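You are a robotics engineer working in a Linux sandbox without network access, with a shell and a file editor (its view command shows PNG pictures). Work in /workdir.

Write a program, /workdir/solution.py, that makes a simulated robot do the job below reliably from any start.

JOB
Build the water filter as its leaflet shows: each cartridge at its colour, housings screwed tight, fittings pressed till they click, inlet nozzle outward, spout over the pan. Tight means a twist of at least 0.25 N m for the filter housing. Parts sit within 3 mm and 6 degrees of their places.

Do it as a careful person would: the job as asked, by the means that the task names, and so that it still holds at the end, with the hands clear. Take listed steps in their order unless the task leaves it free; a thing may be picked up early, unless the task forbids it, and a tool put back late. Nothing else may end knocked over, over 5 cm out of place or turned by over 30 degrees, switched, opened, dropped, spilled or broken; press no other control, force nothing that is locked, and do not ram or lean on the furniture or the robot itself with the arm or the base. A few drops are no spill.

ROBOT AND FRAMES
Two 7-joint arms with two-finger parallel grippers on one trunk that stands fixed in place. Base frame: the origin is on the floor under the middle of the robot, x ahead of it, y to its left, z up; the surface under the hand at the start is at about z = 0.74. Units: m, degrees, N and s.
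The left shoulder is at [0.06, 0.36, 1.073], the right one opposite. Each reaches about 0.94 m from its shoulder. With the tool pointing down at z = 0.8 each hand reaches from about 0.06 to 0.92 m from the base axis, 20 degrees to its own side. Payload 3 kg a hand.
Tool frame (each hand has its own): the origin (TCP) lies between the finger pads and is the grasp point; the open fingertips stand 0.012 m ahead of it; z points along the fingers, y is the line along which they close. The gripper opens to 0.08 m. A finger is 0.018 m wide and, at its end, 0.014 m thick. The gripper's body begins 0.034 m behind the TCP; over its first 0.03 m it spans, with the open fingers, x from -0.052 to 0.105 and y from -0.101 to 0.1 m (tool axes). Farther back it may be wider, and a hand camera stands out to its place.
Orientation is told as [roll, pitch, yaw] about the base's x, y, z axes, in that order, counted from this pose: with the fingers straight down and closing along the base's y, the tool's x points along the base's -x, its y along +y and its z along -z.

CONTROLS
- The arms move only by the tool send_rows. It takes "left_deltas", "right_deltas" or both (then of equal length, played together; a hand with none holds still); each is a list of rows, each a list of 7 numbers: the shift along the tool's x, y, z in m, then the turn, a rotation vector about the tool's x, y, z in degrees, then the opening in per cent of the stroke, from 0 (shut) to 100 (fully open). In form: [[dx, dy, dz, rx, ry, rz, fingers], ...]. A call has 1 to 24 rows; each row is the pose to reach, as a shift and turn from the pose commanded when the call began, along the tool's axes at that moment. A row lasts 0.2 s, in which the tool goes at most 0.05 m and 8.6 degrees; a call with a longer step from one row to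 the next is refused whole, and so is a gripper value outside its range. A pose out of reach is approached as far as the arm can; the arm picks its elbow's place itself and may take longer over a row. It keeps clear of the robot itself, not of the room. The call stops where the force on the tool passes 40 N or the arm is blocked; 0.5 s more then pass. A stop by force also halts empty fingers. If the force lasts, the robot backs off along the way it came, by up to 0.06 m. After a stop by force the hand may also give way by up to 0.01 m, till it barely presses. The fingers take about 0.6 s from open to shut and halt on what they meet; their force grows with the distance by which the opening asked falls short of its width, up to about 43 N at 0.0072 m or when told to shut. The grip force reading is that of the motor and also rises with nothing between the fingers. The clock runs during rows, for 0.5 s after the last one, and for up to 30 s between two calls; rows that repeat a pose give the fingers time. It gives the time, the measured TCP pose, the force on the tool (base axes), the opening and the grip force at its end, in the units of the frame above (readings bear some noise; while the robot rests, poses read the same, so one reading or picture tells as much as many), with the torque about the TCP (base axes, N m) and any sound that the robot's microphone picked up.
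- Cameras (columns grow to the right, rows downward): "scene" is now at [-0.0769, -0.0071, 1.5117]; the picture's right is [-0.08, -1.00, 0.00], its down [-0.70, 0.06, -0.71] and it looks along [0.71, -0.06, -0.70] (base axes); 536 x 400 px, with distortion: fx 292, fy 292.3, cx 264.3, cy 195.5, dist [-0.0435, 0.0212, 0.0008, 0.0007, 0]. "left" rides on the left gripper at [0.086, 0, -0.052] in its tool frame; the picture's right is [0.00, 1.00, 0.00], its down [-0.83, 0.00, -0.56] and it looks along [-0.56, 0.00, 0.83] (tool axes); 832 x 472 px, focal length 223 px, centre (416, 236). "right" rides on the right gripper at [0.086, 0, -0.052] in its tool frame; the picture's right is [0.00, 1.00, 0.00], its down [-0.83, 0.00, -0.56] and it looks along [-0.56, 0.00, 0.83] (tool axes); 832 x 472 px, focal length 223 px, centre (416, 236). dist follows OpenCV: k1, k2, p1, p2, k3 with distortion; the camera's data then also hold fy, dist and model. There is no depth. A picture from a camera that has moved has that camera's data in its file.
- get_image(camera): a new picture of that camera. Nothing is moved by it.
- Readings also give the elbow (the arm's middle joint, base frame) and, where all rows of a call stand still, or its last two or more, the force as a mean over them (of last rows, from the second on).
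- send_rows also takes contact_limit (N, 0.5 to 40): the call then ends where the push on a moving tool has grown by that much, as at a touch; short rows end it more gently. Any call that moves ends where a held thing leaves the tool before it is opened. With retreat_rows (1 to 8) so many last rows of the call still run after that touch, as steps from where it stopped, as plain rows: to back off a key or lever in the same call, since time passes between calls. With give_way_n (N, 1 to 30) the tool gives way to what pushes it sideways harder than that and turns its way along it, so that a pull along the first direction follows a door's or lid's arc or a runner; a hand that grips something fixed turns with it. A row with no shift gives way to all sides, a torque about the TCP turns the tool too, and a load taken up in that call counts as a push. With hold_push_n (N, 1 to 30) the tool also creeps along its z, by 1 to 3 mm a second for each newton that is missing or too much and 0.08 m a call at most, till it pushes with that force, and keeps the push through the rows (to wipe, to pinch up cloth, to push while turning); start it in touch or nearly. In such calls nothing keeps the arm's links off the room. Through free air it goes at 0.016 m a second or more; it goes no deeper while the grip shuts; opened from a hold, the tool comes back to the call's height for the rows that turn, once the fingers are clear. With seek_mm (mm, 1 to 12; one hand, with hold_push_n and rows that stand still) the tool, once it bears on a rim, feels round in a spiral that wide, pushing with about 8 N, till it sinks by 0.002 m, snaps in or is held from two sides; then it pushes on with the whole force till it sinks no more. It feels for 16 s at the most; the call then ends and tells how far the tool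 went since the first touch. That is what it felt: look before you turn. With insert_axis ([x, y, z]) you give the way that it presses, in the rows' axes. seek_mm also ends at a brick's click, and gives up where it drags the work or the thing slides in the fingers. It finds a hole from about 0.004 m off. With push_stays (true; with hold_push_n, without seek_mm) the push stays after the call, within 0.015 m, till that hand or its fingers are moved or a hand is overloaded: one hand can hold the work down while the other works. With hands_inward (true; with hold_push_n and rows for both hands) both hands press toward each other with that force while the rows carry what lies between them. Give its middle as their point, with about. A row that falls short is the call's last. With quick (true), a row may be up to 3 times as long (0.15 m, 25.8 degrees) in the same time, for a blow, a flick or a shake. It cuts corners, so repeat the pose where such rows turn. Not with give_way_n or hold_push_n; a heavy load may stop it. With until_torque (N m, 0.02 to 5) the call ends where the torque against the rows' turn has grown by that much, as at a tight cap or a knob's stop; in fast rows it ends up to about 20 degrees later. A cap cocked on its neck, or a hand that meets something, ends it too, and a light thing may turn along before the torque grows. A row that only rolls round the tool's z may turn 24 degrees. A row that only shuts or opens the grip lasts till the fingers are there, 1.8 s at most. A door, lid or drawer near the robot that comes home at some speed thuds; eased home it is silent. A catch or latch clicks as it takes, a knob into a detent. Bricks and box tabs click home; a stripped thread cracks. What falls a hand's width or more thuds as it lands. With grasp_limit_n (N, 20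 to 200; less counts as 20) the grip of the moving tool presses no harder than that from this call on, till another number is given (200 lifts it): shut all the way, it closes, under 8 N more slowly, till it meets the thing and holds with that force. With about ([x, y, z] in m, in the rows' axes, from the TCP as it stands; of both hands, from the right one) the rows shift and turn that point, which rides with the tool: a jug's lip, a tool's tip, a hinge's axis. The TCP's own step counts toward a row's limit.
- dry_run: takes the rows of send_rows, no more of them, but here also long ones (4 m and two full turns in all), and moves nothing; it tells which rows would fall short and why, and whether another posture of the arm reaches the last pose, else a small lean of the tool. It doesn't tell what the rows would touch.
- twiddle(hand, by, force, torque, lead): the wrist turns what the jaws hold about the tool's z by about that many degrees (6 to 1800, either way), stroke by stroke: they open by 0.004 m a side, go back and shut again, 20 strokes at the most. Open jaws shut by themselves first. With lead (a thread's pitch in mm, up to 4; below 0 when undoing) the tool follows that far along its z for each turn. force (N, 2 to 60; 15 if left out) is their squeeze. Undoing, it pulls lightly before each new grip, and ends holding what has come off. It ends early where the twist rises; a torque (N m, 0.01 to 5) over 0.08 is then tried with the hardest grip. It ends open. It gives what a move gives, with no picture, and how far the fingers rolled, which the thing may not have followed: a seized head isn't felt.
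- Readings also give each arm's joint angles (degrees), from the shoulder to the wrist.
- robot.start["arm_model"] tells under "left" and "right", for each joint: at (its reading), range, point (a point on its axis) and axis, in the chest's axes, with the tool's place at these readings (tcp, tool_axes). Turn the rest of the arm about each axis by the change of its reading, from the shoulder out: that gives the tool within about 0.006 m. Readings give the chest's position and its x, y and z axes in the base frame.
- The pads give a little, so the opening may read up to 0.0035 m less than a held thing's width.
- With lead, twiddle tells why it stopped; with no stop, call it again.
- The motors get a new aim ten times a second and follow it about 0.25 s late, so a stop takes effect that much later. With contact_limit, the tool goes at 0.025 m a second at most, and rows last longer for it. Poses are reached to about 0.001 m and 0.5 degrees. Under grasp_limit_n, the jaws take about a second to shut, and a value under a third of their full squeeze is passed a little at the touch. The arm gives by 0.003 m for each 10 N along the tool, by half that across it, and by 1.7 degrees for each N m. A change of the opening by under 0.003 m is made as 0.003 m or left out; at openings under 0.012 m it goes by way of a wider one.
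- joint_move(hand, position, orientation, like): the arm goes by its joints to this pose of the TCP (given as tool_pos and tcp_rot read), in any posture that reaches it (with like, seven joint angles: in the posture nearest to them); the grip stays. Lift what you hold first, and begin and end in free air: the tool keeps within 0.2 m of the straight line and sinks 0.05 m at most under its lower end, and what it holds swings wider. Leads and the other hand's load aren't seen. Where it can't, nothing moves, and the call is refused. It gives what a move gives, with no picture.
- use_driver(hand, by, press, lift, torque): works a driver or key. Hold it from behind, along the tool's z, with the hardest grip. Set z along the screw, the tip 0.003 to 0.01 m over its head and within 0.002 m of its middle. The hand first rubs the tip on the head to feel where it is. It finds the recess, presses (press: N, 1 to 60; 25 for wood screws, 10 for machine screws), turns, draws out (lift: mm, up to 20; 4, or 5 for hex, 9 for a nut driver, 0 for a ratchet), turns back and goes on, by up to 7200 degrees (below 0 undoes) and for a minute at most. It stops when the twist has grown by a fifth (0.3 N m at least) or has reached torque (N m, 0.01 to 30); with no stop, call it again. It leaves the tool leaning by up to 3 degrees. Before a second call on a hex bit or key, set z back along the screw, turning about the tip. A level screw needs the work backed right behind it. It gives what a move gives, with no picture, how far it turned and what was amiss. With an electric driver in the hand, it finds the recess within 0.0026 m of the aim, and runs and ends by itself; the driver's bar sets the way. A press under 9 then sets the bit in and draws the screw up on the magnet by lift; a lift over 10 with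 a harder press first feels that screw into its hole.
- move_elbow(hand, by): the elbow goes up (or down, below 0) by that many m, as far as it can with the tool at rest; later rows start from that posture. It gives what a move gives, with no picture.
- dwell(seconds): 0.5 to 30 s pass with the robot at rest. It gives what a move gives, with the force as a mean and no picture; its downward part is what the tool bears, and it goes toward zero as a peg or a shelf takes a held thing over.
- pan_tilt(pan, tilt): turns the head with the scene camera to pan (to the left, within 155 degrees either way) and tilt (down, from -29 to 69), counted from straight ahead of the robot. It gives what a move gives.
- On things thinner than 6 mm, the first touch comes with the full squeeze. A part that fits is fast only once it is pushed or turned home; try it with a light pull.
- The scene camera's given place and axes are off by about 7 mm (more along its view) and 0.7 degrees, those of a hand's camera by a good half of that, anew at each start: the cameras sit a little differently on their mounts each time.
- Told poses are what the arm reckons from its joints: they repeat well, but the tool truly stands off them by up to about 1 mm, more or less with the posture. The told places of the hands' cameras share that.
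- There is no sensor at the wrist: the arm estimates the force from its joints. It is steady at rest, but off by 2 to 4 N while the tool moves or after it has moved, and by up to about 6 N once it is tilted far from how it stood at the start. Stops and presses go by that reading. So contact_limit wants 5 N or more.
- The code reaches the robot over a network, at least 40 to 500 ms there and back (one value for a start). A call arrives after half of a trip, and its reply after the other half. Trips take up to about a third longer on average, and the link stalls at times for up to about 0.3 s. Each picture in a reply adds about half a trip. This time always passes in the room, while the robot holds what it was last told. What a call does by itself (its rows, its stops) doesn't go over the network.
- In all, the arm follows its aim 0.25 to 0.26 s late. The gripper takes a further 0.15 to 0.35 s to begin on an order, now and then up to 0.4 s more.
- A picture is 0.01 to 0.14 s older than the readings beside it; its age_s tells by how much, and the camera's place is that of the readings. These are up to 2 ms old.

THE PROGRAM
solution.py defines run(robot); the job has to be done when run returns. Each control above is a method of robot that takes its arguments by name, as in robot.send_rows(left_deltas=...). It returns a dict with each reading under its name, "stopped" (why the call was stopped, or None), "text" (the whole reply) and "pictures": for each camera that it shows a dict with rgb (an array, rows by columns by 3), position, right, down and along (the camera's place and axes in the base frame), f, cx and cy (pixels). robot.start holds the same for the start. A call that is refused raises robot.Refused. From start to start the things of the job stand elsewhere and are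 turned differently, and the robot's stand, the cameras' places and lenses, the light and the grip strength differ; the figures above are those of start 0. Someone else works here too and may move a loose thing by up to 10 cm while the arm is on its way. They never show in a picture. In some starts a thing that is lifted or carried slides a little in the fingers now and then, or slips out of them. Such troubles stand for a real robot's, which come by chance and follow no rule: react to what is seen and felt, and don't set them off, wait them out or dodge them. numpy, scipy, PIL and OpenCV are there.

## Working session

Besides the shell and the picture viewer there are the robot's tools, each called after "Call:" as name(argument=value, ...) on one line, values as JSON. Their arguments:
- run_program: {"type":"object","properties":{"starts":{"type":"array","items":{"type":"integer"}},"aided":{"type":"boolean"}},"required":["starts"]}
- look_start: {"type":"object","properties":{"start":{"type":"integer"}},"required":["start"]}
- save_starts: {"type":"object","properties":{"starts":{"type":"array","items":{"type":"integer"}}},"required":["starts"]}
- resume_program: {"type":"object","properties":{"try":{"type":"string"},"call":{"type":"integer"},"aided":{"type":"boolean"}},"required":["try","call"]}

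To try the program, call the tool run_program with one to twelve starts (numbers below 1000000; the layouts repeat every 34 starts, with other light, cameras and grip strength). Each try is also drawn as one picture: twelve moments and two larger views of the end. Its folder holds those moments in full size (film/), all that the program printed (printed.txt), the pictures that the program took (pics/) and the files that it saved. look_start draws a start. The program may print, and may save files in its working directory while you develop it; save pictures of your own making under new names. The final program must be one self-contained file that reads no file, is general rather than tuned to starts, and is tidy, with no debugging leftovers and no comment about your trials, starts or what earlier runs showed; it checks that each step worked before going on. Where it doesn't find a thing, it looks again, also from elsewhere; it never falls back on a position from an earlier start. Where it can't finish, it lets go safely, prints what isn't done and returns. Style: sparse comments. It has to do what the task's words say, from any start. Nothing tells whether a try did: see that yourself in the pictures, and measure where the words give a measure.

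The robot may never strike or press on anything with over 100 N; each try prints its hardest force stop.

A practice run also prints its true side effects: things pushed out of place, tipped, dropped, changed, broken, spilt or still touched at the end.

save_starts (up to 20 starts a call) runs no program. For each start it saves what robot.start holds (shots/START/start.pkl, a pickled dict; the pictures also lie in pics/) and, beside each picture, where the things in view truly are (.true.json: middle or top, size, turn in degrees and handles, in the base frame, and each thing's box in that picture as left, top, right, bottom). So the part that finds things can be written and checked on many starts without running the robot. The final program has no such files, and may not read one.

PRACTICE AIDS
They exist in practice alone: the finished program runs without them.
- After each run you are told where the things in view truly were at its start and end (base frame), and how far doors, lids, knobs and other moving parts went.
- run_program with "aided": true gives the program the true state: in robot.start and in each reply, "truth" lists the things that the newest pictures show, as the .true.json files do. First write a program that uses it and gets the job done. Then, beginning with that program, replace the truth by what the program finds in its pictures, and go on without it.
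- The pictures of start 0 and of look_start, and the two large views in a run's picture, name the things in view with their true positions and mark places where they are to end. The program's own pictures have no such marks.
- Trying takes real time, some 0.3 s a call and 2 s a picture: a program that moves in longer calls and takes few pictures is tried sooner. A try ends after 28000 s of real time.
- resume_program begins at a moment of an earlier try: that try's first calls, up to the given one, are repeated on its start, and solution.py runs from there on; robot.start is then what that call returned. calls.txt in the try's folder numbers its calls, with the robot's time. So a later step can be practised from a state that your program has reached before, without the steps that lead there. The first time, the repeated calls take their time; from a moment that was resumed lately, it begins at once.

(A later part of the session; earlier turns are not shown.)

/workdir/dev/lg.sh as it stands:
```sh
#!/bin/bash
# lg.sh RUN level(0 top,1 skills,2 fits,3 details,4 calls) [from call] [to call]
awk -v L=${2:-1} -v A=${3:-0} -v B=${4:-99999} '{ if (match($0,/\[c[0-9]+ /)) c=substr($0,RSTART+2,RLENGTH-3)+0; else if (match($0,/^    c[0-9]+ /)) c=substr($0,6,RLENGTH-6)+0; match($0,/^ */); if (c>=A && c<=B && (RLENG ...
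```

```bash
cd /workdir; cat src/c_vision.py src/e_bench.py; cat dev/lib.py dev/t18.py
```

```text
# Seeing. Colours are told by warmth, greenness and brightness, as logarithms: their means, then their spreads.

TINTS = {'table': (0.5, -0.02, 4.2, 0.14, 0.025, 0.4), 'board': (0.54, 0.06, 4.7, 0.09, 0.025, 0.45),
         'pale': (-0.01, 0, 5.1, 0.035, 0.015, 0.3), 'grey': (-0.03, 0, 4.3, 0.05, 0.02, 0.4),
         'white': (0.12, 0, 5.0, 0.08, 0.02, 0.35), 'black': (0.15, 0.003, 3.55, 0.19, 0.03, 0.32),
         'blue': (-0.72, 0.08, 4.3, 0.2, 0.05, 0.5), 'red': (1.25, -0.37, 4.0, 0.22, 0.07, 0.5),
         'orange': (1.1, -0.02, 4.3, 0.16, 0.05, 0.45), 'brass': (1.45, 0.36, 4.1, 0.3, 0.07, 0.7),
         'shade': (0.3, 0.015, 4.6, 0.08, 0.02, 0.3), 'metal': (0.1, 0, 4.8, 0.13, 0.03, 0.55), 'clear': (-0.08, 0.02, 4.2, 0.2, 0.04, 0.5)}
NEAR = 0.13
COLOUR = {name: k for k, name in enumerate([*TINTS, 'any'])}


def likelihood(tints, colour):
    warm, green, bright, *spreads = TINTS[colour]
    across = tints[..., 1] - tints[..., 0] * (green / warm)
    misses = (tints[..., 0] - warm, across, tints[..., 2] - bright)
    return (1 + sum((miss / s) ** 2 for miss, s in zip(misses, spreads)) / 5) ** -4 / float(np.prod(spreads))


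def sample(image, pixels):
    flat = pixels.reshape(len(pixels), -1, 2).astype(np.float32)
    return cv2.remap(image, flat, None, cv2.INTER_LINEAR, borderMode=cv2.BORDER_REPLICATE).reshape(*pixels.shape[:-1], 3)


class View:
    """A picture of a hand camera."""

    def __init__(self, arm, picture):
        self.arm, self.rgb, self.tool, self.gap = arm, picture['rgb'], arm.told, arm.gap
        self.lens = np.array([[picture['f'], 0, picture['cx'] - 0.5], [0, picture['f'], picture['cy'] - 0.5], [0, 0, 1]])
        self.size = np.array(self.rgb.shape[1::-1])

    @property
    def pose(self):
        return self.arm.anchor @ self.tool @ self.arm.mount

    def pixels(self, points):
        """Where points in the camera's own frame show."""
        return (points @ self.lens.T)[..., :2] / np.maximum(points[..., 2:], 1e-3)

    def project(self, points):
        return self.pixels(apply(inverse(self.pose), points))

    def hand(self):
        return moved(self.arm.anchor @ self.tool, fingers(self.gap) + [PALM[1], PALM_IN_VIEW])

    def bounds(self, corners):
        """The pixel bounds of a box, as (left, top), (right, bottom)."""
        q = apply(inverse(self.pose), corners)
        front, back = q[q[:, 2] > 0.005], q[q[:, 2] <= 0.005]
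        if not len(front):
            return np.zeros((2, 2), int)
        cut = front[:, None] + (back - front[:, None]) * (front[:, None, 2:] - 0.005) / (front[:, None, 2:] - back[:, 2:])
        pixels = self.pixels(np.vstack([front, cut.reshape(-1, 3)]))
        return np.clip([pixels.min(0), pixels.max(0) + 2], 0, self.size).astype(int)

    def render(self, solids, lo, hi):
        """Depth and colour of the solids between two pixels."""
        pose = self.pose
        grid = np.dstack(np.broadcast_arrays(np.arange(lo[0], hi[0]), np.arange(lo[1], hi[1])[:, None], 1))
        rays = grid @ (pose[:3, :3] @ np.linalg.inv(self.lens)).T
        depth, colour = np.full(grid.shape[:2], 9.0), np.full(grid.shape[:2], COLOUR['any'])
        for solid in solids:
            a, b = np.clip(self.bounds(solid.corners()), lo, hi) - lo
            if (b > a).all():
                area = np.s_[a[1]:b[1], a[0]:b[0]]
                hit = solid.cast(place(pose), rays[area])
                colour[area][hit < depth[area]] = COLOUR[solid.colour]
                depth[area] = np.minimum(depth[area], hit)
        return depth, colour


class Window:
    """Part of a view, set against what is known to be there."""

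    def __init__(self, view, known, centre=None, radius=0.0):
        self.view, self.pose = view, view.pose
        self.lo, self.hi = np.zeros(2, int), view.size
        if centre is not None:
            self.lo, self.hi = view.bounds(Solid(shift(centre), [radius] * 3, '').corners())
        self.empty = (self.hi - self.lo < 4).any()
        if self.empty:
            return
        self.smooth = cv2.GaussianBlur(view.rgb[self.lo[1]:self.hi[1], self.lo[0]:self.hi[0]].astype(np.float32), (0, 0), 0.7)
        self.depth, self.behind = view.render(known + view.hand(), self.lo, self.hi)
        self.free = ndimage.minimum_filter(self.depth, 3) + 0.003
        self.free[[0, -1]] = self.free[:, [0, -1]] = 0
        self.maps = {}

    def tints(self):
        r, g, b = np.moveaxis(np.log(self.smooth * self.view.arm.balance.astype(np.float32) + 6), -1, 0)
        return np.dstack([r - b, g - (r + b) / 2, (r + g + b) / 3])

    def evidence(self, colour):
        """From -1 to 1: how much better the colour explains each pixel than the known things do."""
        if not self.maps:
            tints = self.tints()
            each = np.array([likelihood(tints, name) for name in TINTS])
            each = np.concatenate([each, 3 * each.mean(0)[None]])
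            known = ndimage.maximum_filter(np.take_along_axis(each, self.behind[None], 0)[0], 1)
            self.maps = {'tints': tints, 'known': known + 0.03 * each[-1]}
        if colour not in self.maps:
            chance = likelihood(self.maps['tints'], colour)
            if colour in ('white', 'metal'):
                chance += 0.4 * likelihood(self.maps['tints'], 'shade')
            self.maps[colour] = np.clip(np.log(chance / self.maps['known']) / 1.5, {'metal': -0.4, 'white': -0.7}.get(colour, -1), 1)
        return self.maps[colour]

    def index(self, pixels):
        inside = np.clip(pixels - self.lo + 0.5, 0, self.hi - self.lo - 1).astype(np.int32)
        return inside[..., 1] * self.depth.shape[1] + inside[..., 0]

    def shows(self, points):
        q = apply(inverse(self.pose), points)
        return (q[..., 2] > 0.02) & (q[..., 2] < self.free.take(self.index(self.view.pixels(q))))

    def agreement(self, kind, poses):
        """For each pose of a part: the evidence summed over its pixels, and how many pixels those are."""
        relative = (inverse(self.pose) @ poses).astype(np.float32)
        eye = place(inverse(relative)).astype(np.float32)
        q = apply(relative, kind.points)
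        index = self.index(self.view.pixels(q))
        area = np.maximum(eye @ kind.areas.T - (kind.areas * kind.points).sum(1), 0) * self.view.lens[0, 0] ** 2
        area *= kind.open_to[(eye @ DIRECTIONS.T).argmax(1)] * (q[..., 2] > 0.02) * (q[..., 2] < self.free.take(index))
        area /= np.maximum(q[..., 2], 0.02) ** 3
        total = sum((self.evidence(c).take(index[:, kind.colours == c]) * area[:, kind.colours == c]).sum(1)
                    for c in np.unique(kind.colours))
        return total, area.sum(1)

    def edges(self, solids, relative, reach):
        """Visible outline points of the solids, their normals in the picture, and the offset and strength of the edge there.

        Offsets count in pixels, or in larger units where a point is very near; the normals are shortened to match.
        """
        eye = place(inverse(relative))
        step = max(0.001, norm(eye - np.mean([place(s.pose) for s in solids], 0)) / 110)
        points, along = (np.vstack(x) for x in zip(*[s.outline(eye, step) for s in solids]))
        keep = self.shows(apply(self.pose @ relative, points))
        points, along = points[keep], along[keep]
        keep = (cast(solids, eye, points - eye, 1e-4) > 0.999) & (distance(solids, points) > -1e-4)
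        beside = np.cross(unit(points - eye), along) * 4e-4
        left, right = (cast(solids, eye, points + s * beside - eye) for s in (-1, 1))
        keep &= np.abs(np.minimum(left, 9) + np.minimum(right, 9) - 2) * norm(points - eye) > 2e-4
        points, along = points[keep], along[keep]
        if not len(points):
            return points, np.zeros((0, 2)), np.zeros(0), np.zeros(0)
        pixels = self.view.pixels(apply(relative, points))
        tangent = unit(self.view.pixels(apply(relative, points + along * 1e-4)) - pixels)
        normal, scale = tangent[:, ::-1] * (-1, 1), np.clip(NEAR / apply(relative, points)[:, 2:], 1, 4)
        steps = np.arange(-reach - 0.75, reach + 0.8, 0.25)
        line = (pixels - self.lo)[:, None] + (normal * scale)[:, None] * steps[:, None]
        profile = sum(sample(self.smooth, line + tangent[:, None] * t) for t in (-1, 0, 1)) / 3
        slope = norm(profile[:, 4:] - profile[:, :-4])
        peaks = slope[:, 1:-1] * (slope[:, 1:-1] >= np.maximum(slope[:, 2:], slope[:, :-2]))
        k, rows = (peaks * np.exp(-(steps[3:-3] / reach) ** 2 / 2)).argmax(1), np.arange(len(points))
        a, b, c = (slope[rows, k + i] for i in range(3))
        offset = steps[k + 3] + np.clip((c - a) / (8 * (2 * b - a - c) + 1e-6), -0.2, 0.2)
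        contrast = peaks[rows, k] / np.clip(profile.mean((1, 2)) / 110, 0.5, 1)
        return points, normal / scale, offset, np.clip((contrast - 3) / 15, 0, 1)


def align(pairs, relative, spread, reaches):
    """The numbers x, of about that spread, that lay outlines on edges, and the share of each outline that has an edge.

    Each pair is a window and some solids; relative(x) gives their poses in the cameras' frames.
    """
    x, spread = np.zeros(len(spread)), np.array(spread)
    for reach in reaches:
        poses = relative(x * spread)
        slopes = np.array([relative((x + 1e-3 * e) * spread) - poses for e in np.eye(len(x))]) / 1e-3
        rows = []
        for k, (window, solids) in enumerate(pairs):
            points, normal, offset, strength = window.edges(solids, poses[k], reach)
            q, dq = apply(poses[k], points), apply(slopes[:, k], points)
            flow = (dq[..., :2] - dq[..., 2:] * q[:, :2] / q[:, 2:]) / q[:, 2:] * window.view.lens[0, 0]
            rows.append(((flow * normal).sum(2).T, offset, strength))
        J, offset, strength = (np.concatenate(column) for column in zip(*rows))
        step = np.zeros(len(x))
        for _ in range(6):
            weight = 0.4 * strength / (1 + ((offset - J @ step) * 3 / reach) ** 2)
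            step = np.linalg.solve(J.T @ (J * weight[:, None]) + np.eye(len(x)), J.T @ (weight * offset) - x)
        x += step
    return x * spread, np.minimum(2 * strength, 1) * np.exp(-((offset - J @ step) / 0.8) ** 2)


def orientations(n):
    """Random turns: mostly as a part stands or lies, some quite free."""
    tilt = RANDOM.choice([0, 90, 180], n, p=[0.35, 0.6, 0.05]) + RANDOM.normal(0, 1, n) * RANDOM.choice([1, 12, 45], n)
    roll = RANDOM.choice([0, 90, 180, 270], n) + RANDOM.normal(0, 1, n) * RANDOM.choice([1, 15], n)
    return turn(Z, RANDOM.uniform(0, 360, n)) @ turn(Y, tilt) @ turn(Z, roll)


def mismatch(kind, a, b):
    """How far apart two poses of a part are: in m, and in degrees of a turn that shows."""
    R = (inverse(a) @ b)[..., :3, :3]
    tilt = angle(R[..., 2], Z)
    if kind.ends:
        tilt = np.minimum(tilt, 180 - tilt)
    twist = angle(R[..., 0], X) if kind.turns else 0
    return norm(place(a) - place(b)), np.maximum(tilt, np.minimum(twist, 180 - twist) if kind.turns == 2 else twist)


class Sighting:
    """A pose of a part, with how well its colours fill its shape and what share of its outline lies on edges."""

    def __init__(self, search, pose, matches):
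        total, self.seen = search.agreement(pose[None])[:, 0]
        self.pose, self.merit, self.matches, self.lead = pose, search.merit(pose[None])[0], matches, 1
        self.fill, self.edges = total / (self.seen + 0.05), matches.sum() / (len(matches) + 5)
        self.quality = (self.edges + min(self.fill, 0.4) / 4) * (self.merit > -0.15) * (self.seen > 0.3 * len(search.windows))


class Search:
    """Looks for one kind of part near one place, in several views."""

    def __init__(self, kind, views, known, centre, reach, loose=True):
        self.kind, radius = kind, reach + kind.radius
        windows = [w for w in (Window(view, known, centre, radius) for view in views) if not w.empty]
        shares = np.array([w.shows(centre + DIRECTIONS[::4] * kind.radius * 0.6).mean() for w in windows])
        scales = np.array([w.view.lens[0, 0] / max(0.06, apply(inverse(w.pose), centre)[2]) for w in windows])
        chosen = [k for k in np.argsort(-shares * scales)[:7] if shares[k] > 0.1]
        self.windows, self.sizes = [windows[k] for k in chosen], norm(kind.areas).sum() / 4 * scales[chosen] ** 2
        self.supports = [s for s in known if s.distance(centre) < radius] + ROOM[:1] if loose else []
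        self.probes = kind.cloud.points[::len(kind.cloud.points) // 80 + 1]

    def agreement(self, poses):
        return sum(np.array(w.agreement(self.kind, poses)) / size for w, size in zip(self.windows, self.sizes))

    def merit(self, poses):
        merit = self.agreement(poses)[0] / len(self.windows)
        if self.supports:
            gap = distance(self.supports, apply(poses, self.probes)).min(1)
            merit -= 40 * np.maximum(abs(gap - 0.0005) - 0.002, 0)
        return merit

    def climb(self, poses, size, doubt=lambda poses: 0):
        """Better poses by trial and error, the best first."""
        merit = self.merit(poses) - doubt(poses)
        for keep, scale in ((48, 1), (32, 0.7), (20, 0.5), (12, 0.4), (8, 0.3), (6, 0.2), (6, 0.12), (6, 0.08)):
            best = np.argsort(-merit)[:keep]
            poses, merit = poses[best], merit[best]
            n = max(10, min(60, 300 // len(best)))
            parents = np.repeat(poses, n, 0)
            steps = RANDOM.normal(0, size * scale, (len(parents), 6)) * (RANDOM.random((len(parents), 6)) < 0.55)
            pivots = apply(parents, self.kind.points[RANDOM.integers(len(self.kind.points), size=(len(parents), 1))])[:, 0]
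            trials = shift(steps[:, :3]) @ about(pivots, spin(steps[:, 3:] * 1.5 / self.kind.radius)) @ parents
            merits = (self.merit(trials) - doubt(trials)).reshape(-1, n)
            best, better = merits.argmax(1) + np.arange(len(poses)) * n, merits.max(1) > merit
            poses[better], merit[better] = trials[best[better]], merits.max(1)[better]
        return poses[np.argsort(-merit)]

    def refine(self, pose, spread=(0.003,) * 3 + (0.15,) * 3, axes=SAME, reaches=(3, 2.5, 2, 1.5, 1.5), pivot=SAME):
        """Fit the outline; the spread of the pose counts along the given axes, at the pivot. Each view may be a little off."""
        cameras = inverse(np.array([w.pose for w in self.windows]))
        posed = lambda x: nudge(pose @ pivot, (x[:6].reshape(2, 3) @ axes[:3, :3].T).ravel()) @ inverse(pivot)
        play = [0.0004 if len(cameras) > 1 else 1e-6] * 3 * len(cameras)
        x, matches = align([(w, self.kind.seen) for w in self.windows],
                           lambda x: cameras @ shift(x[6:].reshape(-1, 3)) @ posed(x), [*spread, *play], reaches)
        return Sighting(self, posed(x), matches)

    def rivals(self, pose):
        """The same part in the same place, but the other way round."""
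        flips = [turn(axis, 180) for axis in (X, Y, Z)[:3 if self.kind.turns == 1 else 2 if self.kind.turns else 1]]
        poses = [pose @ flip for flip in flips * (not self.kind.ends) + [turn(Z, 90)] * (self.kind.turns == 2)]
< truncated lines 267-378 >
...([TINTS[s.colour][:3] for s in solids])[top] * (1, 1, 0.4)
        _, match, _, (column, row) = cv2.minMaxLoc(cv2.matchTemplate(flat, plan.astype(np.float32), cv2.TM_CCOEFF_NORMED))
        found.append((shift(*(ground[row, column] - above[0, 0])[:2], 0) @ turn(Z, yaw), match))
    return max(found, key=lambda f: f[1])


def calibrate(arm, views):
    """Set the camera's mount, its colour balance and the arm's anchor from views of the finger pads and of the base.

    It gives the share of their outlines that lie on edges.
    """
    still = copy.copy(views[0])
    still.hand, still.rgb = list, np.mean([view.rgb for view in views], 0)
    grip = Kind('pads', pads(still.gap))
    rest = still.tool @ shift(0, 0, grip.middle)
    found = arm.anchor @ rest
    still.rgb *= 34 / np.percentile(Window(still, [], place(found), grip.radius).smooth, 1, axis=(0, 1))
    search = Search(grip, [still], [], place(found), 0.02, loose=False)
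    for size in (0.005, 0.002, 0.0007):
        trials = found @ shift(RANDOM.normal(0, size, (1500, 3)))
        found = trials[search.merit(trials).argmax()]
    mount = arm.mount = shift(0, 0, grip.middle) @ inverse(found) @ still.pose

    base = find_base(views)[0]
    arm.anchor = inverse(base)
    pairs = [(Window(still, []), grip.solids)] * 4 + [(Window(v, SLAB + MOUNTS), SOCKETS + LABELS) for v in views]
    tools = inverse(np.array([window.view.tool for window, _ in pairs]))
    mounted = lambda x: shift(x[:3]) @ spin(x[3:6]) @ mount
    stood = lambda x: base @ shift(x[6:9]) @ spin(Z * x[9])
    things = lambda x: np.array([rest] * 4 + [stood(x) @ shift(play) for play in x[10:].reshape(-1, 3)])
    spread = [0.002] * 3 + [0.012] * 3 + [0.005] * 3 + [0.02] + [0.0002] * 3 * len(views)
    x, edges = align(pairs, lambda x: inverse(mounted(x)) @ tools @ things(x), spread, (6, 5, 4, 3, 3, 2, 2, 1.5, 1.5))
    arm.mount, arm.anchor, arm.datum = mounted(x), inverse(stood(x)), inverse(stood(x))

    bare = lattice((-0.035, -0.012), (-0.07, 0.15), (0.785, 0.785), 0.005).reshape(-1, 3)
    pale = np.vstack([sample(w.smooth, w.view.project(bare))[w.shows(bare)] for w, _ in pairs[4:]])
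    arm.balance = 1 / np.median(pale / pale.mean(1, keepdims=True), 0)
    return edges.mean()


# What is on the bench, and finding it.

LARGE = [CARTRIDGES[2], HOUSING, CARTRIDGES[1], CARTRIDGES[0], SPOUT]
SMALL = [RING, COLLAR, PAN, KNOB, LINK, GRID, ELBOW, SIEVE, VALVE, STOPPER]
BENCH = (-0.36, 0.24), (-0.56, 0.6)


class Part:
    """One part: its pose is None while it is missing, and counts from the tool while it is held.

    last is where it went missing, failed the tool poses with which it couldn't be taken, stage how it was last set down,
    trust how sure its way of lying is, studied whether it has just been seen from all sides, pushes how often it was pressed
    or screwed in its seat, fast whether it was felt or heard to be home, and seat where it is fitted.
    """

    def __init__(self, kind):
        self.kind, self.failed, self.pushes, self.trust = kind, [], 0, 0.0
        self.held = self.fast = self.studied = False
        self.pose = self.last = self.stage = self.seat = None

    def settle(self, found, pose):
        self.pose, self.trust = pose, min(found.lead, 0.3)

    def solids(self):
        return moved(self.pose, self.kind.solids)

    def lose(self):
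        self.last, self.pose, self.stage, self.seat = self.pose, None, None, None


class Bench:
    def __init__(self):
        self.parts = [Part(kind) for kind in LARGE + SMALL for _ in range({HOUSING: 3, RING: 3, LINK: 2}.get(kind, 1))]
        self.vacant = []

    def placed(self, *without):
        return [p for p in self.parts if p.pose is not None and not p.held and p not in without]

    def loose(self, *without):
        return [p for p in self.placed(*without) if not p.seat]

    def known(self, *without):
        return FIXED + [solid for p in self.placed(*without) for solid in p.solids()]

    def unsure(self):
        """Where the tall parts that are missing may be."""
        solids = moved(SPOUT.homes[0], SPOUT.solids) if self.missing(SPOUT) else []
        for last in (p.last for p in self.missing() if p.kind in LARGE):
            anywhere = block((-380, 240), (-440, 640), (740, 875), 'any')
            solids.append(anywhere if last is None else post(740, 875, 300, 'any', at=place(last)[:2] * 1e3))
        return solids

    def missing(self, kind=None):
        return [p for p in self.parts if p.pose is None and kind in (None, p.kind)]

    def taken(self, point):
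        """Whether a point lies in or right at a known part, its hollows included, or where a close look has shown nothing."""
        parts = self.known()[len(FIXED):]
        return distance(ROOM[1:] + self.vacant + [Solid(s.pose, s.half, '', s.is_round) for s in parts], point) < 0.002

    def sweep(self, kind, views, area, tries, least):
        """Look for the missing parts of one kind: on their stands, and wherever their colour shows in the area."""
        grid = lattice(*area, (0.744, 0.79 + min(kind.radius, 0.07)), 0.004)
        for home in kind.homes:
            if self.missing(kind) and not self.taken(apply(home, kind.points[0])):
                search = Search(kind, views, self.known(), place(home), 0.01)
                found = search.best([], [home])
                if found and found.edges > 0.38 and found.seen > 0.5 and mismatch(kind, home, found.pose)[0] < 0.006:
                    self.missing(kind)[0].settle(found, search.rested(found).pose)
        if not self.missing(kind):
            return
        for spot in hot_spots([Window(view, self.known()) for view in views], kind.key, grid, 40):
            if self.missing(kind) and tries >= 0 and not self.taken(spot):
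                search = Search(kind, views, self.known(), spot, kind.radius)
                found = search.best(search.around(spot))
                if not found or found.edges < 0.22:
                    continue
                afloat = kind.cloud.clearance(found.pose, self.known(*self.loose()))[0] > 0.007
                if found.quality > least + 0.2 * afloat and not self.taken(place(found.pose)):
                    self.missing(kind)[0].settle(found, search.rested(found).pose)
                else:
                    tries -= 1

    def take_stock(self, views):
        for kinds, tries, least in ((LARGE, 1, 0.55), (LARGE, 2, 0.48), (SMALL, 2, 0.6), (SMALL, 3, 0.54), (LARGE + SMALL, 6, 0.46)):
            for kind in kinds:
                if self.missing(kind):
                    self.sweep(kind, views, BENCH, tries, least)
import glob, pickle, os, time, sys
for _f in sorted(glob.glob('/workdir/src/[a-z]_*.py')): exec(compile(open(_f).read(), _f, 'exec'))
from view import sheet, load
np.set_printoptions(precision=3, suppress=True, linewidth=200)
CAM = frame(np.array([[0, 1, 0], [-0.8265, 0, -0.563], [-0.563, 0, 0.8265]]).T, (0.086, 0, -0.052))
class FakeArm:
    def __init__(s, side): s.side = side; s.mount = CAM; s.anchor = SAME; s.gap = 0.08; s.balance = np.ones(3)
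def campose(P):
    u, _, v = np.linalg.svd(np.c_[P['right'], P['down'], P['along']]); return frame(u @ v, P['position'])
def toolpose(r, side): return frame(Rotation.from_euler('xyz', r[side + '_tcp_rot'], degrees=True).as_matrix(), r[side + '_tool_pos']) @ DOWN
def mkview(arm, d, fix=SAME):
    arm.gap = d.get('gap', 0.08); arm.told = d['pose'] if 'pose' in d else fix @ campose(d['pic']) @ inverse(CAM)
    v = View(arm, d['pic']); v.target = d.get('target'); return v
def cal(arm, views, key):
    f = f'/workdir/dev/cache/cal{key}.pkl'
    if not os.path.exists(f):
        e = calibrate(arm, views); pickle.dump((arm.mount, arm.anchor, arm.balance, e), open(f, 'wb'))
    arm.mount, arm.anchor, arm.balance, arm.e = pickle.load(open(f, 'rb'))
def session(s):
    d = f'/workdir/runs/007_start{s}'; st = pickle.load(open(d + '/start.pkl', 'rb')); out = {}
    for c in 'LR':
        arm = FakeArm(c)
        for f in sorted(glob.glob(f'{d}/{c}_*.pkl'), key=lambda f: f[-7:]): out.setdefault(f.split('_')[-2], []).append(mkview(arm, pickle.load(open(f, 'rb'))))
        cal(arm, [v for v in out['base'] if v.arm is arm], f's{s}{c}')
    for t in st['truth']: t['p'] = np.array(t['centre']) - place(st['S'])
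    return st, out
SETS = {int(d.split('start')[1]): d for d in sorted(glob.glob('/workdir/runs/00[45]_start*')) if os.path.exists(d + '/R4.pkl')}
def survey(s):
    d = SETS[s]; st = pickle.load(open(d + '/start.pkl', 'rb')); out = []; r = pickle.load(open(f'/workdir/shots/{s}/start.pkl', 'rb'))
    for c, side in zip('LR', ('left', 'right')):
        arm = FakeArm(c); fix = toolpose(r, side) @ CAM @ inverse(campose(r['pictures'][side]))
        vs = [mkview(arm, pickle.load(open(f'{d}/{c}{k}.pkl', 'rb')), fix) for k in range(5)]; cal(arm, vs, f'{s}{c}'); out += vs
    st['S'] = shift(st['C'] - [0.0005, 0, 0])
    for t in st['truth']: t['p'] = np.array(t['centre']) - place(st['S'])
    return st, out
def outline_px(v, solids, T, step=0.001):
    eye = apply(inverse(T), place(v.pose)); P = np.vstack([s.outline(eye, step)[0] for s in solids])
    ok = (cast(solids, eye, P - eye, 1e-4) > 0.999) & (distance(solids, P) > -1e-4); P = apply(T, P[ok]); return P[apply(inverse(v.pose), P)[:, 2] > 0.01]
def draw(v, solids, T, half=None, size=240, step=0.001, centre=None):
    P = outline_px(v, solids, T, step); c = place(T) if centre is None else np.array(centre); eye = place(v.pose)
    half = half or (norm(P - c).max() * 1.25 if len(P) else 0.03)
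    a = unit(c - eye); r = unit(np.cross(a, Z + 0.05 * X)); d = np.cross(a, r); t = np.linspace(-half, half, size)
    im = cv2.remap(v.rgb, v.project(c + t[None, :, None] * r + t[:, None, None] * d).astype(np.float32), None, cv2.INTER_CUBIC)
    Q = eye + (P - eye) * (norm(c - eye) / ((P - eye) @ a))[:, None] - c
    uv = np.round((np.c_[Q @ r, Q @ d] / half + 1) / 2 * (size - 1)).astype(int); uv = uv[((uv >= 0) & (uv < size)).all(1)]
    im[uv[:, 1], uv[:, 0]] = (0, 255, 0); return im
def overlay(v, items, step=0.002):
    im = v.rgb.copy()
    for solids, T in items:
        uv = np.round(v.project(outline_px(v, solids, T, step))).astype(int); uv = uv[((uv >= 0) & (uv < v.size)).all(1)]; im[uv[:, 1], uv[:, 0]] = (0, 255, 0)
    return im
def label(im, text):
    im = np.ascontiguousarray(im)
    for k, t in enumerate(text.split('\n')):
        cv2.putText(im, t, (2, 11 + 12 * k), 0, 0.38, (0, 0, 0), 3); cv2.putText(im, t, (2, 11 + 12 * k), 0, 0.38, (255, 255, 0), 1)
    return im
def show(S,f,w,size=300):
    kind=S.kind; rel=inverse(w.pose)@f.pose
    P,n,off,st=w.edges(kind.seen,rel,1.5); m=np.minimum(2*st,1)*np.exp(-(off/0.8)**2)
    c=w.view.project(place(f.pose)[None])[0]; uv=w.view.pixels(apply(rel,P)); h=abs(uv-c).max()*1.2
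    M=np.array([[size/2/h,0,size/2-c[0]*size/2/h],[0,size/2/h,size/2-c[1]*size/2/h]])
    im=cv2.warpAffine((255*(w.view.rgb/255.)**0.7).astype(np.uint8),M,(size,size),flags=cv2.INTER_CUBIC)
    for (u,v),k in zip(uv@M[:,:2].T+M[:,2],m): cv2.circle(im,(int(u),int(v)),1,(int(255*(1-k)),int(255*k),0),-1)
    return im
ims=[]
KINDS={k.name:k for k in LARGE+SMALL}
def loadv(f):
    d=pickle.load(open(f,'rb')); a=FakeArm('x'); a.anchor,a.mount,a.balance,a.told,a.gap=d['anchor'],d['mount'],d['balance'],d['tool'],d['gap']
    L=d['lens']; v=View(a,dict(rgb=d['rgb'],f=L[0,0],cx=L[0,2]+0.5,cy=L[1,2]+0.5)); v.parts=[(KINDS[n],(a.anchor@a.told@T if h else T)) for n,T,h in d['parts'] if T is not None]; v.name=os.path.basename(f)[:-4]; return v
def crop(v,c,half=0.04,size=400,lines=False):
    im=draw(v,[s for k,T in v.parts for s in moved(T,k.solids) if norm(place(T)-c)<half*1.5]+SOCKETS if lines else ROOM[3:],SAME,half,size,centre=c); return label((255*(im/255.)**0.8).astype(np.uint8),v.name)
def RUN(r): return glob.glob(f'/workdir/runs/{r}')[0] if '_' in r else None
class RArm(FakeArm):
    load = None
    pose = property(lambda s: s.anchor @ s.told)
    def look(s): return s.view
def replay(run, n, *more):
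    """A Lookout as it was at view n; job.views has that view and the more."""
    job = Job.__new__(Job); job.bench = Bench(); job.views = []
    for k in (n, *more)[::-1]:
        d = pickle.load(open(f'/workdir/runs/{run}/v{k:03d}.pkl', 'rb')); a = RArm(d['side'])
        a.anchor, a.mount, a.balance, a.told, a.gap = d['anchor'], d['mount'], d['balance'], d['tool'], d['gap']
        L = d['lens']; a.view = View(a, dict(rgb=cv2.imdecode(d['png'], 1), f=L[0, 0], cx=L[0, 2] + 0.5, cy=L[1, 2] + 0.5)); a.view.n = k; job.views.insert(0, a.view)
    for p, (_, T, h) in zip(job.bench.parts, d['parts']):
        p.pose, p.held = T, h
        if h: a.load = p
    job.arm, job.arms = a, [a]
    return job
def bright(im, g=0.75): return (255 * (im / 255.) ** g).astype(np.uint8)
def part_of(job, name, near=None):
    ps = [p for p in job.bench.parts if name in p.kind.name and p.pose is not None]
    return min(ps, key=lambda p: norm(place(job.where(p)) - np.array(near) / 1e3)) if near is not None else ps[0]
def checkpoint(run, call):
    """The Job as it was at a checkpoint (no robot)."""
    d = pickle.load(open(f'/workdir/runs/{run}/ck{call:04d}.pkl', 'rb'))
    class R: start = d['start']
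    job = Job(R); parts = job.bench.parts; seats = [s for step in STEPS for s in step]
    for a, s in zip(job.arms, d['arms']): vars(a).update({'datum': s['anchor'], **s})
    for p, s in zip(parts, d['parts']): vars(p).update(s)
    job.arm = job.arms[d['arm']]
    for k, v in d['done'].items(): parts[v].seat = seats[k]
    return job
def mm(T): return (place(T) * 1e3).round(1)
def showplan(pl): return f'{pl.cost:.1f} {pl.arm.side[0]} w{pl.width * 1e3:.0f}+{(pl.gap - pl.width) * 1e3:.0f} lean {angle((pl.part.pose @ pl.tool)[:3, 2], -Z):.0f} tcp {mm(pl.tool)}' if pl else 'none'
from lib import *
out=[]
for run,ns,name,near in (('030_start3',(172,173),'spout',(155,-185,830)),('030_start3',(174,175),'spout',(155,-185,830)),('030_start3',(276,277),'spout',(155,-185,830)),('030_start3',(278,279),'spout',(155,-185,830)),('030_start16',(154,155),'sediment',None)):
    job=replay(run,*ns); p=part_of(job,name,near); b=p.pose; t=time.time(); ok=job.locate(p,job.views,True)
    S=Search(p.kind,job.views,job.bench.known(p),place(p.pose),0.02); f=S.refine(p.pose,[1e-5]*6,reaches=(1.5,))
    print(ns,ok,mm(b),mm(p.pose),'yaw %.0f -> %.0f tilt %.1f e %.2f'%(np.degrees(np.arctan2(b[1,0],b[0,0])),np.degrees(np.arctan2(p.pose[1,0],p.pose[0,0])),angle(p.pose[:3,2],Z),f.edges),'%.1fs'%(time.time()-t))
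    out.append(np.vstack([label(bright(draw(v,p.kind.solids,p.pose,p.kind.radius*1.2,300,0.003)),f'v{v.n}') for v in job.views]))
cv2.imwrite('dev/o.png',np.hstack(out)[...,::-1])
for run,n in (('030_start4',14),('030_start12',168),('030_start3',177)):
    job=replay(run,n); p=job.arm.load; b=p.pose; job.inspect(); print(run,n,((place(p.pose)-place(b))*1e3).round(1),np.degrees(rotvec(p.pose@inverse(b))).round(1))
```

```bash
cd /workdir; sed -n 266,365p src/c_vision.py; W=170 dev/lg.sh 030_start3 2 0 100000 | grep -n -i spout | head -60
```

```text
        poses = [pose @ flip for flip in flips * (not self.kind.ends) + [turn(Z, 90)] * (self.kind.turns == 2)]
        rounds = [end @ turn(Z, np.arange(0, 360, 10)) for end in (pose, pose @ flips[0])] * (self.kind is ELBOW)
        return poses + [turned[self.merit(turned).argmax()] for turned in rounds]

    def settled(self, pose):
        """The nearest pose in which the part stands or lies flat on what is under it."""
        pose = self.kind.levelled(pose)
        drop = cast(self.supports, apply(pose, self.probes) + Z * 0.01, -Z).min() - 0.01
        return shift(0, 0, -np.clip(drop, -0.01, 0.01)) @ pose

    def at_home(self, pose, home):
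        """The fit with the part on its stand, turned about as in that pose. The spout sags toward its arch there."""
        pose = frame(self.kind.levelled(pose)[:3, :3], place(home))
        if self.kind is not SPOUT:
            return self.refine(pose, (0.002, 0.002, 2e-5, 3e-4, 3e-4, 0.1), reaches=(4, 3, 2.5, 2, 1.5, 1.5))
        pivot = shift(0, 0, 0.016 - SPOUT.middle)
        starts = pose @ turn(Z, np.arange(-32, 33, 8)) @ pivot @ turn(Y, -2.2) @ inverse(pivot)
        fits = [self.refine(start, (6e-4, 6e-4, 2e-5, 0.012, 0.012, 0.1), reaches=(4, 3, 2, 1.5), pivot=pivot) for start in starts]
        return max(fits, key=lambda found: found.edges + found.fill / 4)

    def rested(self, found):
        """The fit with the part set down on its stand or on what is under it, if that looks about as good."""
        flat = self.kind.levelled(found.pose)
        askew = mismatch(self.kind, flat, found.pose)[1]
        for home in self.kind.homes:
            if askew < 20 and abs(flat[2, 2]) > 0.9 and norm(place(flat) - place(home)) < 0.02 * (self.kind.turns or 0.2):
                other = self.at_home(flat, home)
                if other.edges > found.edges - 0.15:
                    return other
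        alone = sum(s.distance(apply(found.pose, self.probes)).min() < 0.003 for s in self.supports) < 2
        sight = np.mean([unit(place(flat) - place(window.pose)) for window in self.windows], 0)
        sight = np.r_[sight[:2] / max(-sight[2], 0.5), -1]
        for pose, level in [(flat, True)] * int(askew < 20) + [(found.pose, False)]:
            drop = cast(self.supports, apply(pose, self.kind.cloud.points) + Z * 0.004, -Z).min() - 0.004
            if -0.0035 < drop < (0.008 if level else 0.0035):
                spread = (0.003, 0.003, 2e-5, *[3e-4 if level else 0.02] * 2, 0.1)
                fits = [self.refine(shift(way * drop) @ pose, spread, reaches=(2.5, 2, 1.5)) for way in [-Z, sight][:1 + (drop > 0.002)]]
                other = max(fits, key=lambda fit: fit.edges)
                if other.edges > found.edges - (0.2 if alone else 0.12 if askew < 5 or not level else 0.03):
                    return other
        return found

    def scores(self, found, given=(), trust=0.0):
        most = max(len(f.matches) for f in found) + 5
        return [f.merit + 1.5 * (f.matches - 0.3).sum() / most + self.kind.upright * (f.pose[2, 2] > 0.7) +
                sum((0.08 + trust) * (askew < 25) - 6 * min(off, 0.02) for off, askew in (mismatch(self.kind, pose, f.pose) for pose in given))
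                for f in found]

    def best(self, starts, given=(), trust=0.0):
        """The best fit from the given poses, which have that head start, and from many rough ones; with its lead over other ways of lying."""
        if not self.windows:
            return None
        picks = list(given)
        for pose in self.climb(starts, min(0.006, self.kind.radius / 4)) if len(starts) else ():
            if all(np.any(np.array(mismatch(self.kind, pose, other)) > (0.003, 15)) for other in picks):
                picks.append(pose)
        found = [self.refine(pose) for pose in picks[:len(given) + 3]]
        leader = lambda: found[np.argmax(self.scores(found, given, trust))]
        if leader().edges < 0.22:
            return leader()
        found.append(self.refine(self.settled(leader().pose)))
        for rival in self.rivals(leader().pose):
            found += [self.refine(pose) for pose in (rival, self.climb(rival[None], 0.003)[0])]
        if leader().edges < 0.5:
            found.append(self.refine(self.climb(leader().pose @ spin(RANDOM.normal(0, 0.3, (300, 3))), 0.003)[0]))
        for step in (X, -X, Y, -Y) if leader().edges < 0.65 else ():
            found.append(self.refine(self.settled(leader().pose @ shift(step * min(0.003, self.kind.radius / 10)))))
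        best, scores = leader(), self.scores(found, given, trust)
        others = [score for score, f in zip(scores, found) if mismatch(self.kind, best.pose, f.pose)[1] > 30]
        best.lead = max(scores) - max(others + [max(scores) - 1])
        return best

    def around(self, seed):
        """Rough poses that put some point of the key colour at the seed."""
        points = self.kind.points[self.kind.colours == self.kind.key]
        n = 1500 if self.kind.radius < 0.03 else 3000
        points = points[RANDOM.integers(len(points), size=(n, 2))].mean(1)
        return shift(seed + RANDOM.normal(0, 0.002, (n, 3))) @ orientations(n) @ shift(-points)


def hot_spots(windows, colour, grid, count):
    """Places on a grid where most views show an unexplained colour."""
    total, seen = np.zeros((2, *grid.shape[:3]), np.float32)
    for window in windows:
        q = apply(inverse(window.pose).astype(np.float32), grid)
        index = window.index(window.view.pixels(q))
        shown = (q[..., 2] > 0.02) & (q[..., 2] < window.free.take(index))
        total += shown * window.evidence(colour).take(index)
        seen += shown
    heat = ndimage.gaussian_filter(np.maximum(total / (seen + 1) - 0.2, 0), 1)
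    peaks = (heat == ndimage.maximum_filter(heat, 7)) & (heat > 0.015)
    return grid[peaks][np.argsort(-heat[peaks])[:count]]


def lattice(xs, ys, zs, step):
    axes = [np.arange(lo, hi + 1e-6, step) for lo, hi in (xs, ys, zs)]
    return np.stack(np.meshgrid(*axes, indexing='ij'), -1).astype(np.float32)


def find_base(views):
8:  FOUND spout (152.2 -185.7 829.9) tilt 3 az -163 least 0.55 last q 0.49 e 0.40 f 0.38 s 5.8 lead 0.31
13:  FOUND spout collar (135.5 -330.4 762.5) tilt 0 az 72 least 0.6 last q 0.84 e 0.74 f 0.54 s 9.2 lead 0.48
76:  plan stand spout (152.2 -185.7 829.9) tilt 3  none 0.0s
77:  plan fetch spout (152.2 -185.7 829.9) tilt 3  8.6 r w9+16 lean 60 4.7s
78: TAKE fetch spout 16.6 r w9+16 lean 60 tcp (0.0 6.0 -14.9) [c180 t328.5 r600 u117]
79:  LOCATE v[30, 31] spout (152.2 -185.7 829.9) -> (152.1 -185.8 829.9) tilt 3 turn 12.6 q 0.49 e 0.44 f 0.20 s 1.7 lead 0.58
83:  LOCATE v[33, 34] spout (-229.5 -300.3 750.2) -> (-229.5 -299.9 748.8) tilt 92 turn 0.9 q 0.62 e 0.52 f 0.76 s 1.8 lead 0.90
155:== spout collar (45.0 -135.0 784.0) [c454 t817.3 r986 u181]
156:  plan direct spout collar (135.5 -330.4 762.5) tilt 0  4.9 r w33+24 lean 15 14.9s
157: TAKE direct spout collar 4.9 r w33+24 lean 15 tcp (-1.9 -0.7 10.3) [c454 t817.3 r1001 u188]
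158:  LOCATE v[69, 70] spout collar (135.5 -330.4 762.5) -> (135.5 -329.7 762.5) tilt 0 turn 0.0 q 0.72 e 0.62 f 0.81 s 2.3 lead 0.76
160: INSERT spout collar [c473 t854.7 r1019 u190]
163:  LOCATE v[73, 74] spout collar (45.6 -135.2 784.9) -> (45.2 -135.6 784.5) tilt 2 turn 2.0 q 0.67 e 0.58 f 0.36 s 1.7 lead 0.81
164:== spout collar (45.0 -135.0 784.0) [c489 t877.6 r1038 u192]
165:DONE spout collar off [ 0.2 -0.6  0.5] turn 1.9 [c489 t877.6 r1038 u192]
336:== spout (45.0 -135.0 860.7) [c1002 t2062.2 r2473 u470]
337:  plan direct spout (-229.5 -299.9 748.8) tilt 92  none 1.7s
338:  plan direct spout (-229.5 -299.9 748.8) tilt 92  4.0 r w9+16 lean 32 2.1s
339:  plan stand spout (-229.5 -299.9 748.8) tilt 92  4.0 r w9+16 lean 32 2.1s
340: TAKE stand spout 8.0 r w9+16 lean 32 tcp (0.0 8.0 -5.5) [c1002 t2062.2 r2477 u474]
341:  LOCATE v[168, 169] spout (-229.5 -299.9 748.8) -> (-230.5 -299.4 747.6) tilt 94 turn 4.9 q 0.61 e 0.51 f 0.75 s 2.1 lead 1.00
343: INSERT spout [c1021 t2096.2 r2497 u477]
346:  LOCATE v[172, 173] spout (155.1 -185.5 830.9) -> (157.0 -178.1 829.2) tilt 7 turn 6.9 q 0.47 e 0.42 f 0.21 s 1.7 lead 0.70
347:== spout (45.0 -135.0 860.7) [c1041 t2129.4 r2521 u482]
348:  plan direct spout (157.0 -178.1 829.2) tilt 7  1.6 r w9+16 lean 8 3.5s
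349: TAKE direct spout 1.6 r w9+16 lean 8 tcp (-1.6 0.0 47.0) [c1041 t2129.4 r2524 u484]
350:  LOCATE v[174, 175] spout (157.0 -178.1 829.2) -> (156.7 -184.3 830.0) tilt 2 turn 7.3 q 0.53 e 0.50 f 0.10 s 1.6 lead 0.60
352: INSERT spout [c1058 t2156.0 r2539 u487]
355:  LOCATE v[178, 179] spout (46.9 -134.1 854.5) -> LOST q 0.16 e 0.18 f -0.10 s 1.9 lead 1.00
356: STUDY spout [c1078 t2191.2 r2565 u491]
357:  LOCATE v[179, 180, 181, 182] spout (46.9 -134.1 854.5) -> LOST q 0.14 e 0.17 f -0.11 s 4.9 lead 1.00
358: TROUBLE the spout isn't where it was
359: RECOVER spout [c1088 t2207.5 r2575 u494]
360:== spout (45.0 -135.0 860.7) [c1088 t2207.5 r2575 u494]
361: SEARCH spout [c1088 t2207.5 r2575 u494]
362:  FOUND spout (-29.2 -201.2 756.6) tilt 93 az -166 least 0.58 last q 0.62 e 0.52 f 0.67 s 2.9 lead 0.19
363: STUDY spout [c1102 t2227.2 r2591 u500]
364:  LOCATE v[186, 187, 188, 189] spout (-29.2 -201.2 756.6) -> LOST q 0.33 e 0.29 f 0.16 s 7.3 lead 0.15
365:  FOUND spout (26.5 -16.2 873.3) tilt 6 az -113 least 0.52 last q 0.54 e 0.46 f 0.31 s 1.2 lead 0.22
366: STUDY spout [c1242 t2586.8 r3108 u866]
367:  LOCATE v[220, 221, 222, 223] spout (26.5 -16.2 873.3) -> LOST q 0.24 e 0.25 f -0.06 s 2.5 lead 0.05
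368:  FOUND spout (70.2 39.3 877.5) tilt 180 az 3 least 0.46 last q 0.48 e 0.42 f 0.27 s 3.0 lead 0.22
369: STUDY spout [c1256 t2635.7 r3145 u890]
370:  LOCATE v[224, 225, 226, 227] spout (70.2 39.3 877.5) -> LOST q 0.26 e 0.28 f -0.09 s 2.5 lead 0.06
371:  FOUND spout (156.9 -183.7 833.4) tilt 0 az 68 least 0.46 last q 0.00 e 0.41 f -0.19 s 1.3 lead 0.18
372: STUDY spout [c1318 t2836.2 r3380 u1070]
373:  LOCATE v[240, 241, 242, 243] spout (156.9 -183.7 833.4) -> LOST q 0.00 e 0.20 f -0.19 s 4.7 lead 1.00
374: SEARCH spout [c1357 t2958.1 r3589 u1245]
375:  FOUND spout (-28.1 -200.6 756.9) tilt 92 az -166 least 0.58 last q 0.64 e 0.54 f 0.81 s 7.2 lead 0.43
376: STUDY spout [c1426 t3079.7 r3639 u1257]
377:  LOCATE v[268, 269, 270, 271] spout (-28.1 -200.6 756.9) -> (-27.6 -200.5 756.9) tilt 92 turn 0.2 q 0.60 e 0.50 f 0.78 s 5.0 lead 1.00
378:== spout (45.0 -135.0 860.7) [c1441 t3110.6 r3653 u1261]
379:  plan direct spout (-27.6 -200.5 756.9) tilt 92  none 0.9s
380:  plan direct spout (-27.6 -200.5 756.9) tilt 92  5.9 r w9+10 lean 17 1.8s
381:  plan stand spout (-27.6 -200.5 756.9) tilt 92  5.9 r w9+10 lean 17 1.8s
382: TAKE stand spout 9.9 r w9+10 lean 17 tcp (0.0 10.0 37.1) [c1441 t3110.6 r3656 u1264]
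383:  LOCATE v[272, 273] spout (-27.6 -200.5 756.9) -> (-27.7 -200.8 756.9) tilt 92 turn 0.1 q 0.61 e 0.51 f 0.79 s 3.0 lead 1.00
385: INSERT spout [c1461 t3144.1 r3671 u1266]
388:  LOCATE v[276, 277] spout (154.3 -186.2 829.5) -> (157.1 -186.3 829.3) tilt 1 turn 1.3 q 0.57 e 0.51 f 0.24 s 1.9 lead 0.85
389:== spout (45.0 -135.0 860.7) [c1494 t3193.1 r3694 u1270]
```

```bash
cd /workdir; dev/py dev/ov.py 030_start3 spout 172 173 174 175; sed -n 1,30p dev/ov.py; grep -n "INSERT spout \[c1021" -B22 -A26 runs/030_start3/log.txt | cut -c1-170
```

```text
# ov.py RUN name n n n n : whole views with one kind outlined
from lib import *
run,name=sys.argv[1:3]; out=[]
for n in map(int,sys.argv[3:]):
    job=replay(run,n); v=job.views[0]
    im=overlay(v,[(p.kind.solids,job.where(p)) for p in job.bench.parts if name in p.kind.name and p.pose is not None],0.003); out.append(label(bright(im)[:,116:716],f'v{n}'))
while len(out)>2 and len(out)%2: out.append(out[0]*0)
cv2.imwrite('dev/o.png',np.vstack([np.hstack(out[k:k+2]) for k in range(0,len(out),2)])[...,::-1])
1301-  plan stand spout (-229.5 -299.9 748.8) tilt 92  4.0 r w9+16 lean 32 2.1s
1302- TAKE stand spout 8.0 r w9+16 lean 32 tcp (0.0 8.0 -5.5) [c1002 t2062.2 r2477 u474]
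1303-    c1003 2069.5 l joint  p=(-92.7 208.7 1152.4) F=[3.0, 1.0, -2.0] gap=71.6 dq=0 
1304-    c1004 2071.8 l joint  p=(-329.9 364.0 1150.6) F=[2.0, 2.0, -2.0] gap=71.6 dq=0 
1305-    c1005 2073.2 r send_  p=(-329.7 -355.5 1150.4) F=[-1.0, 1.0, -0.0] gap=25.2 
1306-    c1006 2075.3 r joint  p=(-278.3 -367.2 1096.7) F=[-0.0, -1.0, -1.0] gap=25.2 dq=1 
1307-    c1007 2077.2 r joint  p=(-240.2 -292.4 1040.1) F=[-0.0, -1.0, 1.0] gap=25.2 dq=2 
1308-    c1008 2078.4 r dwell  p=(-240.4 -292.3 1040.0) F=[-1.0, -2.0, 1.0] gap=25.2 
1309-   audit v168 spou 0.46/0.80/1.1
1310-    c1010 2082.2 r send_  p=(-240.1 -291.7 792.2) F=[-1.0, -0.0, 1.0] gap=25.2 
1311-    c1011 2083.4 r dwell  p=(-240.1 -291.8 792.3) F=[-1.0, -0.0, 1.0] gap=25.2 
1312-  LOCATE v[168, 169] spout (-229.5 -299.9 748.8) -> (-230.5 -299.4 747.6) tilt 94 turn 4.9 q 0.61 e 0.51 f 0.75 s 2.1 lead 1.00
1313-   audit v169 spou 0.52/0.67/1.0
1314-    c1013 2086.7 r send_  p=(-241.9 -292.6 792.0) F=[-2.0, 1.0, 0.0] gap=25.2 
1315-    c1014 2087.9 r send_  p=(-231.2 -299.4 765.8) F=[-2.0, 0.0, 0.0] gap=25.2 
1316-    c1015 2089.3 r send_ {'contact_limit': 9} p=(-228.3 -301.4 759.3) F=[-2.0, -1.0, 1.0] gap=25.2 
1317-    c1016 2090.8 r send_ {'contact_limit': 7} p=(-226.6 -302.4 756.2) F=[-1.0, 1.0, 1.0] gap=25.2 
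1318-    c1017 2092.1 r send_  p=(-226.6 -302.5 756.2) F=[-0.0, 1.0, 1.0] gap=9.0 
1319-    c1018 2093.9 r send_ {'contact_limit': 10} p=(-226.7 -302.6 764.2) F=[-2.0, -0.0, -2.0] gap=9.0 
1320-    c1019 2095.0 r send_  p=(-226.5 -302.5 795.9) F=[0.0, -1.0, -2.0] gap=9.0 
1321-    c1020 2096.2 r dwell  p=(-226.6 -302.7 795.8) F=[0.0, -0.0, -2.0] gap=9.0 
1322-  INHAND v170 (-8.8 0.0 4.6) d [-0.2 -0.4  0.1] r [ 0.2 -0.7  0.1] #0 q 0.70 e 0.60 f 0.68 s 0.6 lead 1.00
1323: INSERT spout [c1021 t2096.2 r2497 u477]
1324-    c1022 2099.6 r send_  p=(-227.0 -302.8 880.2) F=[1.0, -0.0, -1.0] gap=9.0 
1325-    c1023 2101.7 r joint  p=(-34.5 -374.6 939.7) F=[-1.0, 1.0, 2.0] gap=9.0 dq=1 
1326-    c1024 2103.8 r joint  p=(55.5 -289.0 860.7) F=[-0.0, -0.0, 0.0] gap=9.0 dq=1 
1327-    c1025 2105.9 r joint  p=(156.6 -193.2 880.0) F=[-1.0, 0.0, -2.0] gap=9.0 dq=1 
1328-    c1026 2107.1 r send_  p=(157.0 -192.7 851.2) F=[-0.0, -1.0, -2.0] gap=9.0 
1329-  carried to (154.7 -184.8 829.5) tilt 0 lean 61 [c1026 t2107.1 r2503 u478]
1330-    c1027 2108.0 r send_ {'contact_limit': 6} p=(156.8 -192.9 848.0) F=[-1.0, -0.0, -1.0] gap=9.0 
1331-    c1028 2109.2 r dwell  p=(156.8 -192.9 848.2) F=[-1.0, -1.0, -1.0] gap=9.0 
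1332-  INHAND v171 (-9.0 -0.4 4.8) d [ 0.1  0.5 -0. ] r [ 0.3 -0.6 -0.2] #0 q 0.54 e 0.51 f 0.10 s 0.6 lead 1.00
1333-   register [-0.2  1.2] -1.0 n 477 e 0.54
1334-    c1030 2111.3 r send_  p=(157.0 -193.3 846.4) F=[-0.0, -1.0, -3.0] gap=9.0 
1335-    c1031 2115.9 r send_ {'contact_limit': 5} p=(157.4 -193.7 825.5) F=[-1.0, -0.0, -1.0] gap=9.0 ! ['stopped in row 20 (right hand): touch']
1336-   lower 5 N -> 1.4 clicks 2 xy [ 0.4 -0.7]
1337-    c1032 2117.3 r send_  p=(157.4 -193.7 825.4) F=[-1.0, 0.0, -1.0] gap=34.8 
1338-    c1033 2118.7 r send_  p=(156.3 -193.1 870.3) F=[-0.0, 0.0, -3.0] gap=34.8 
1339-    c1034 2120.0 r dwell  p=(156.4 -192.9 870.2) F=[-0.0, 0.0, -3.0] gap=34.8 
1340-    c1036 2122.2 r send_  p=(155.9 -195.5 876.9) F=[-0.0, -0.0, -2.0] gap=34.8 
1341-    c1037 2125.1 r send_ {'contact_limit': 9} p=(155.3 -209.8 904.8) F=[0.0, 0.0, -3.0] gap=34.8 
1342-    c1038 2126.2 r send_  p=(155.8 -227.7 940.3) F=[-2.0, -0.0, -2.0] gap=34.8 
1343-    c1039 2128.2 r joint  p=(150.8 -242.5 958.6) F=[-0.0, 1.0, -0.0] gap=34.8 dq=1 
1344-    c1040 2129.4 r dwell  p=(150.6 -242.2 958.5) F=[-1.0, 1.0, -0.0] gap=34.8 
1345-   register [0.5 0.6] 1.1 n 996 e 0.67
1346-  LOCATE v[172, 173] spout (155.1 -185.5 830.9) -> (157.0 -178.1 829.2) tilt 7 turn 6.9 q 0.47 e 0.42 f 0.21 s 1.7 lead 0.70
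1347-== spout (45.0 -135.0 860.7) [c1041 t2129.4 r2521 u482]
1348-  plan direct spout (157.0 -178.1 829.2) tilt 7  1.6 r w9+16 lean 8 3.5s
1349- TAKE direct spout 1.6 r w9+16 lean 8 tcp (-1.6 0.0 47.0) [c1041 t2129.4 r2524 u484]
```

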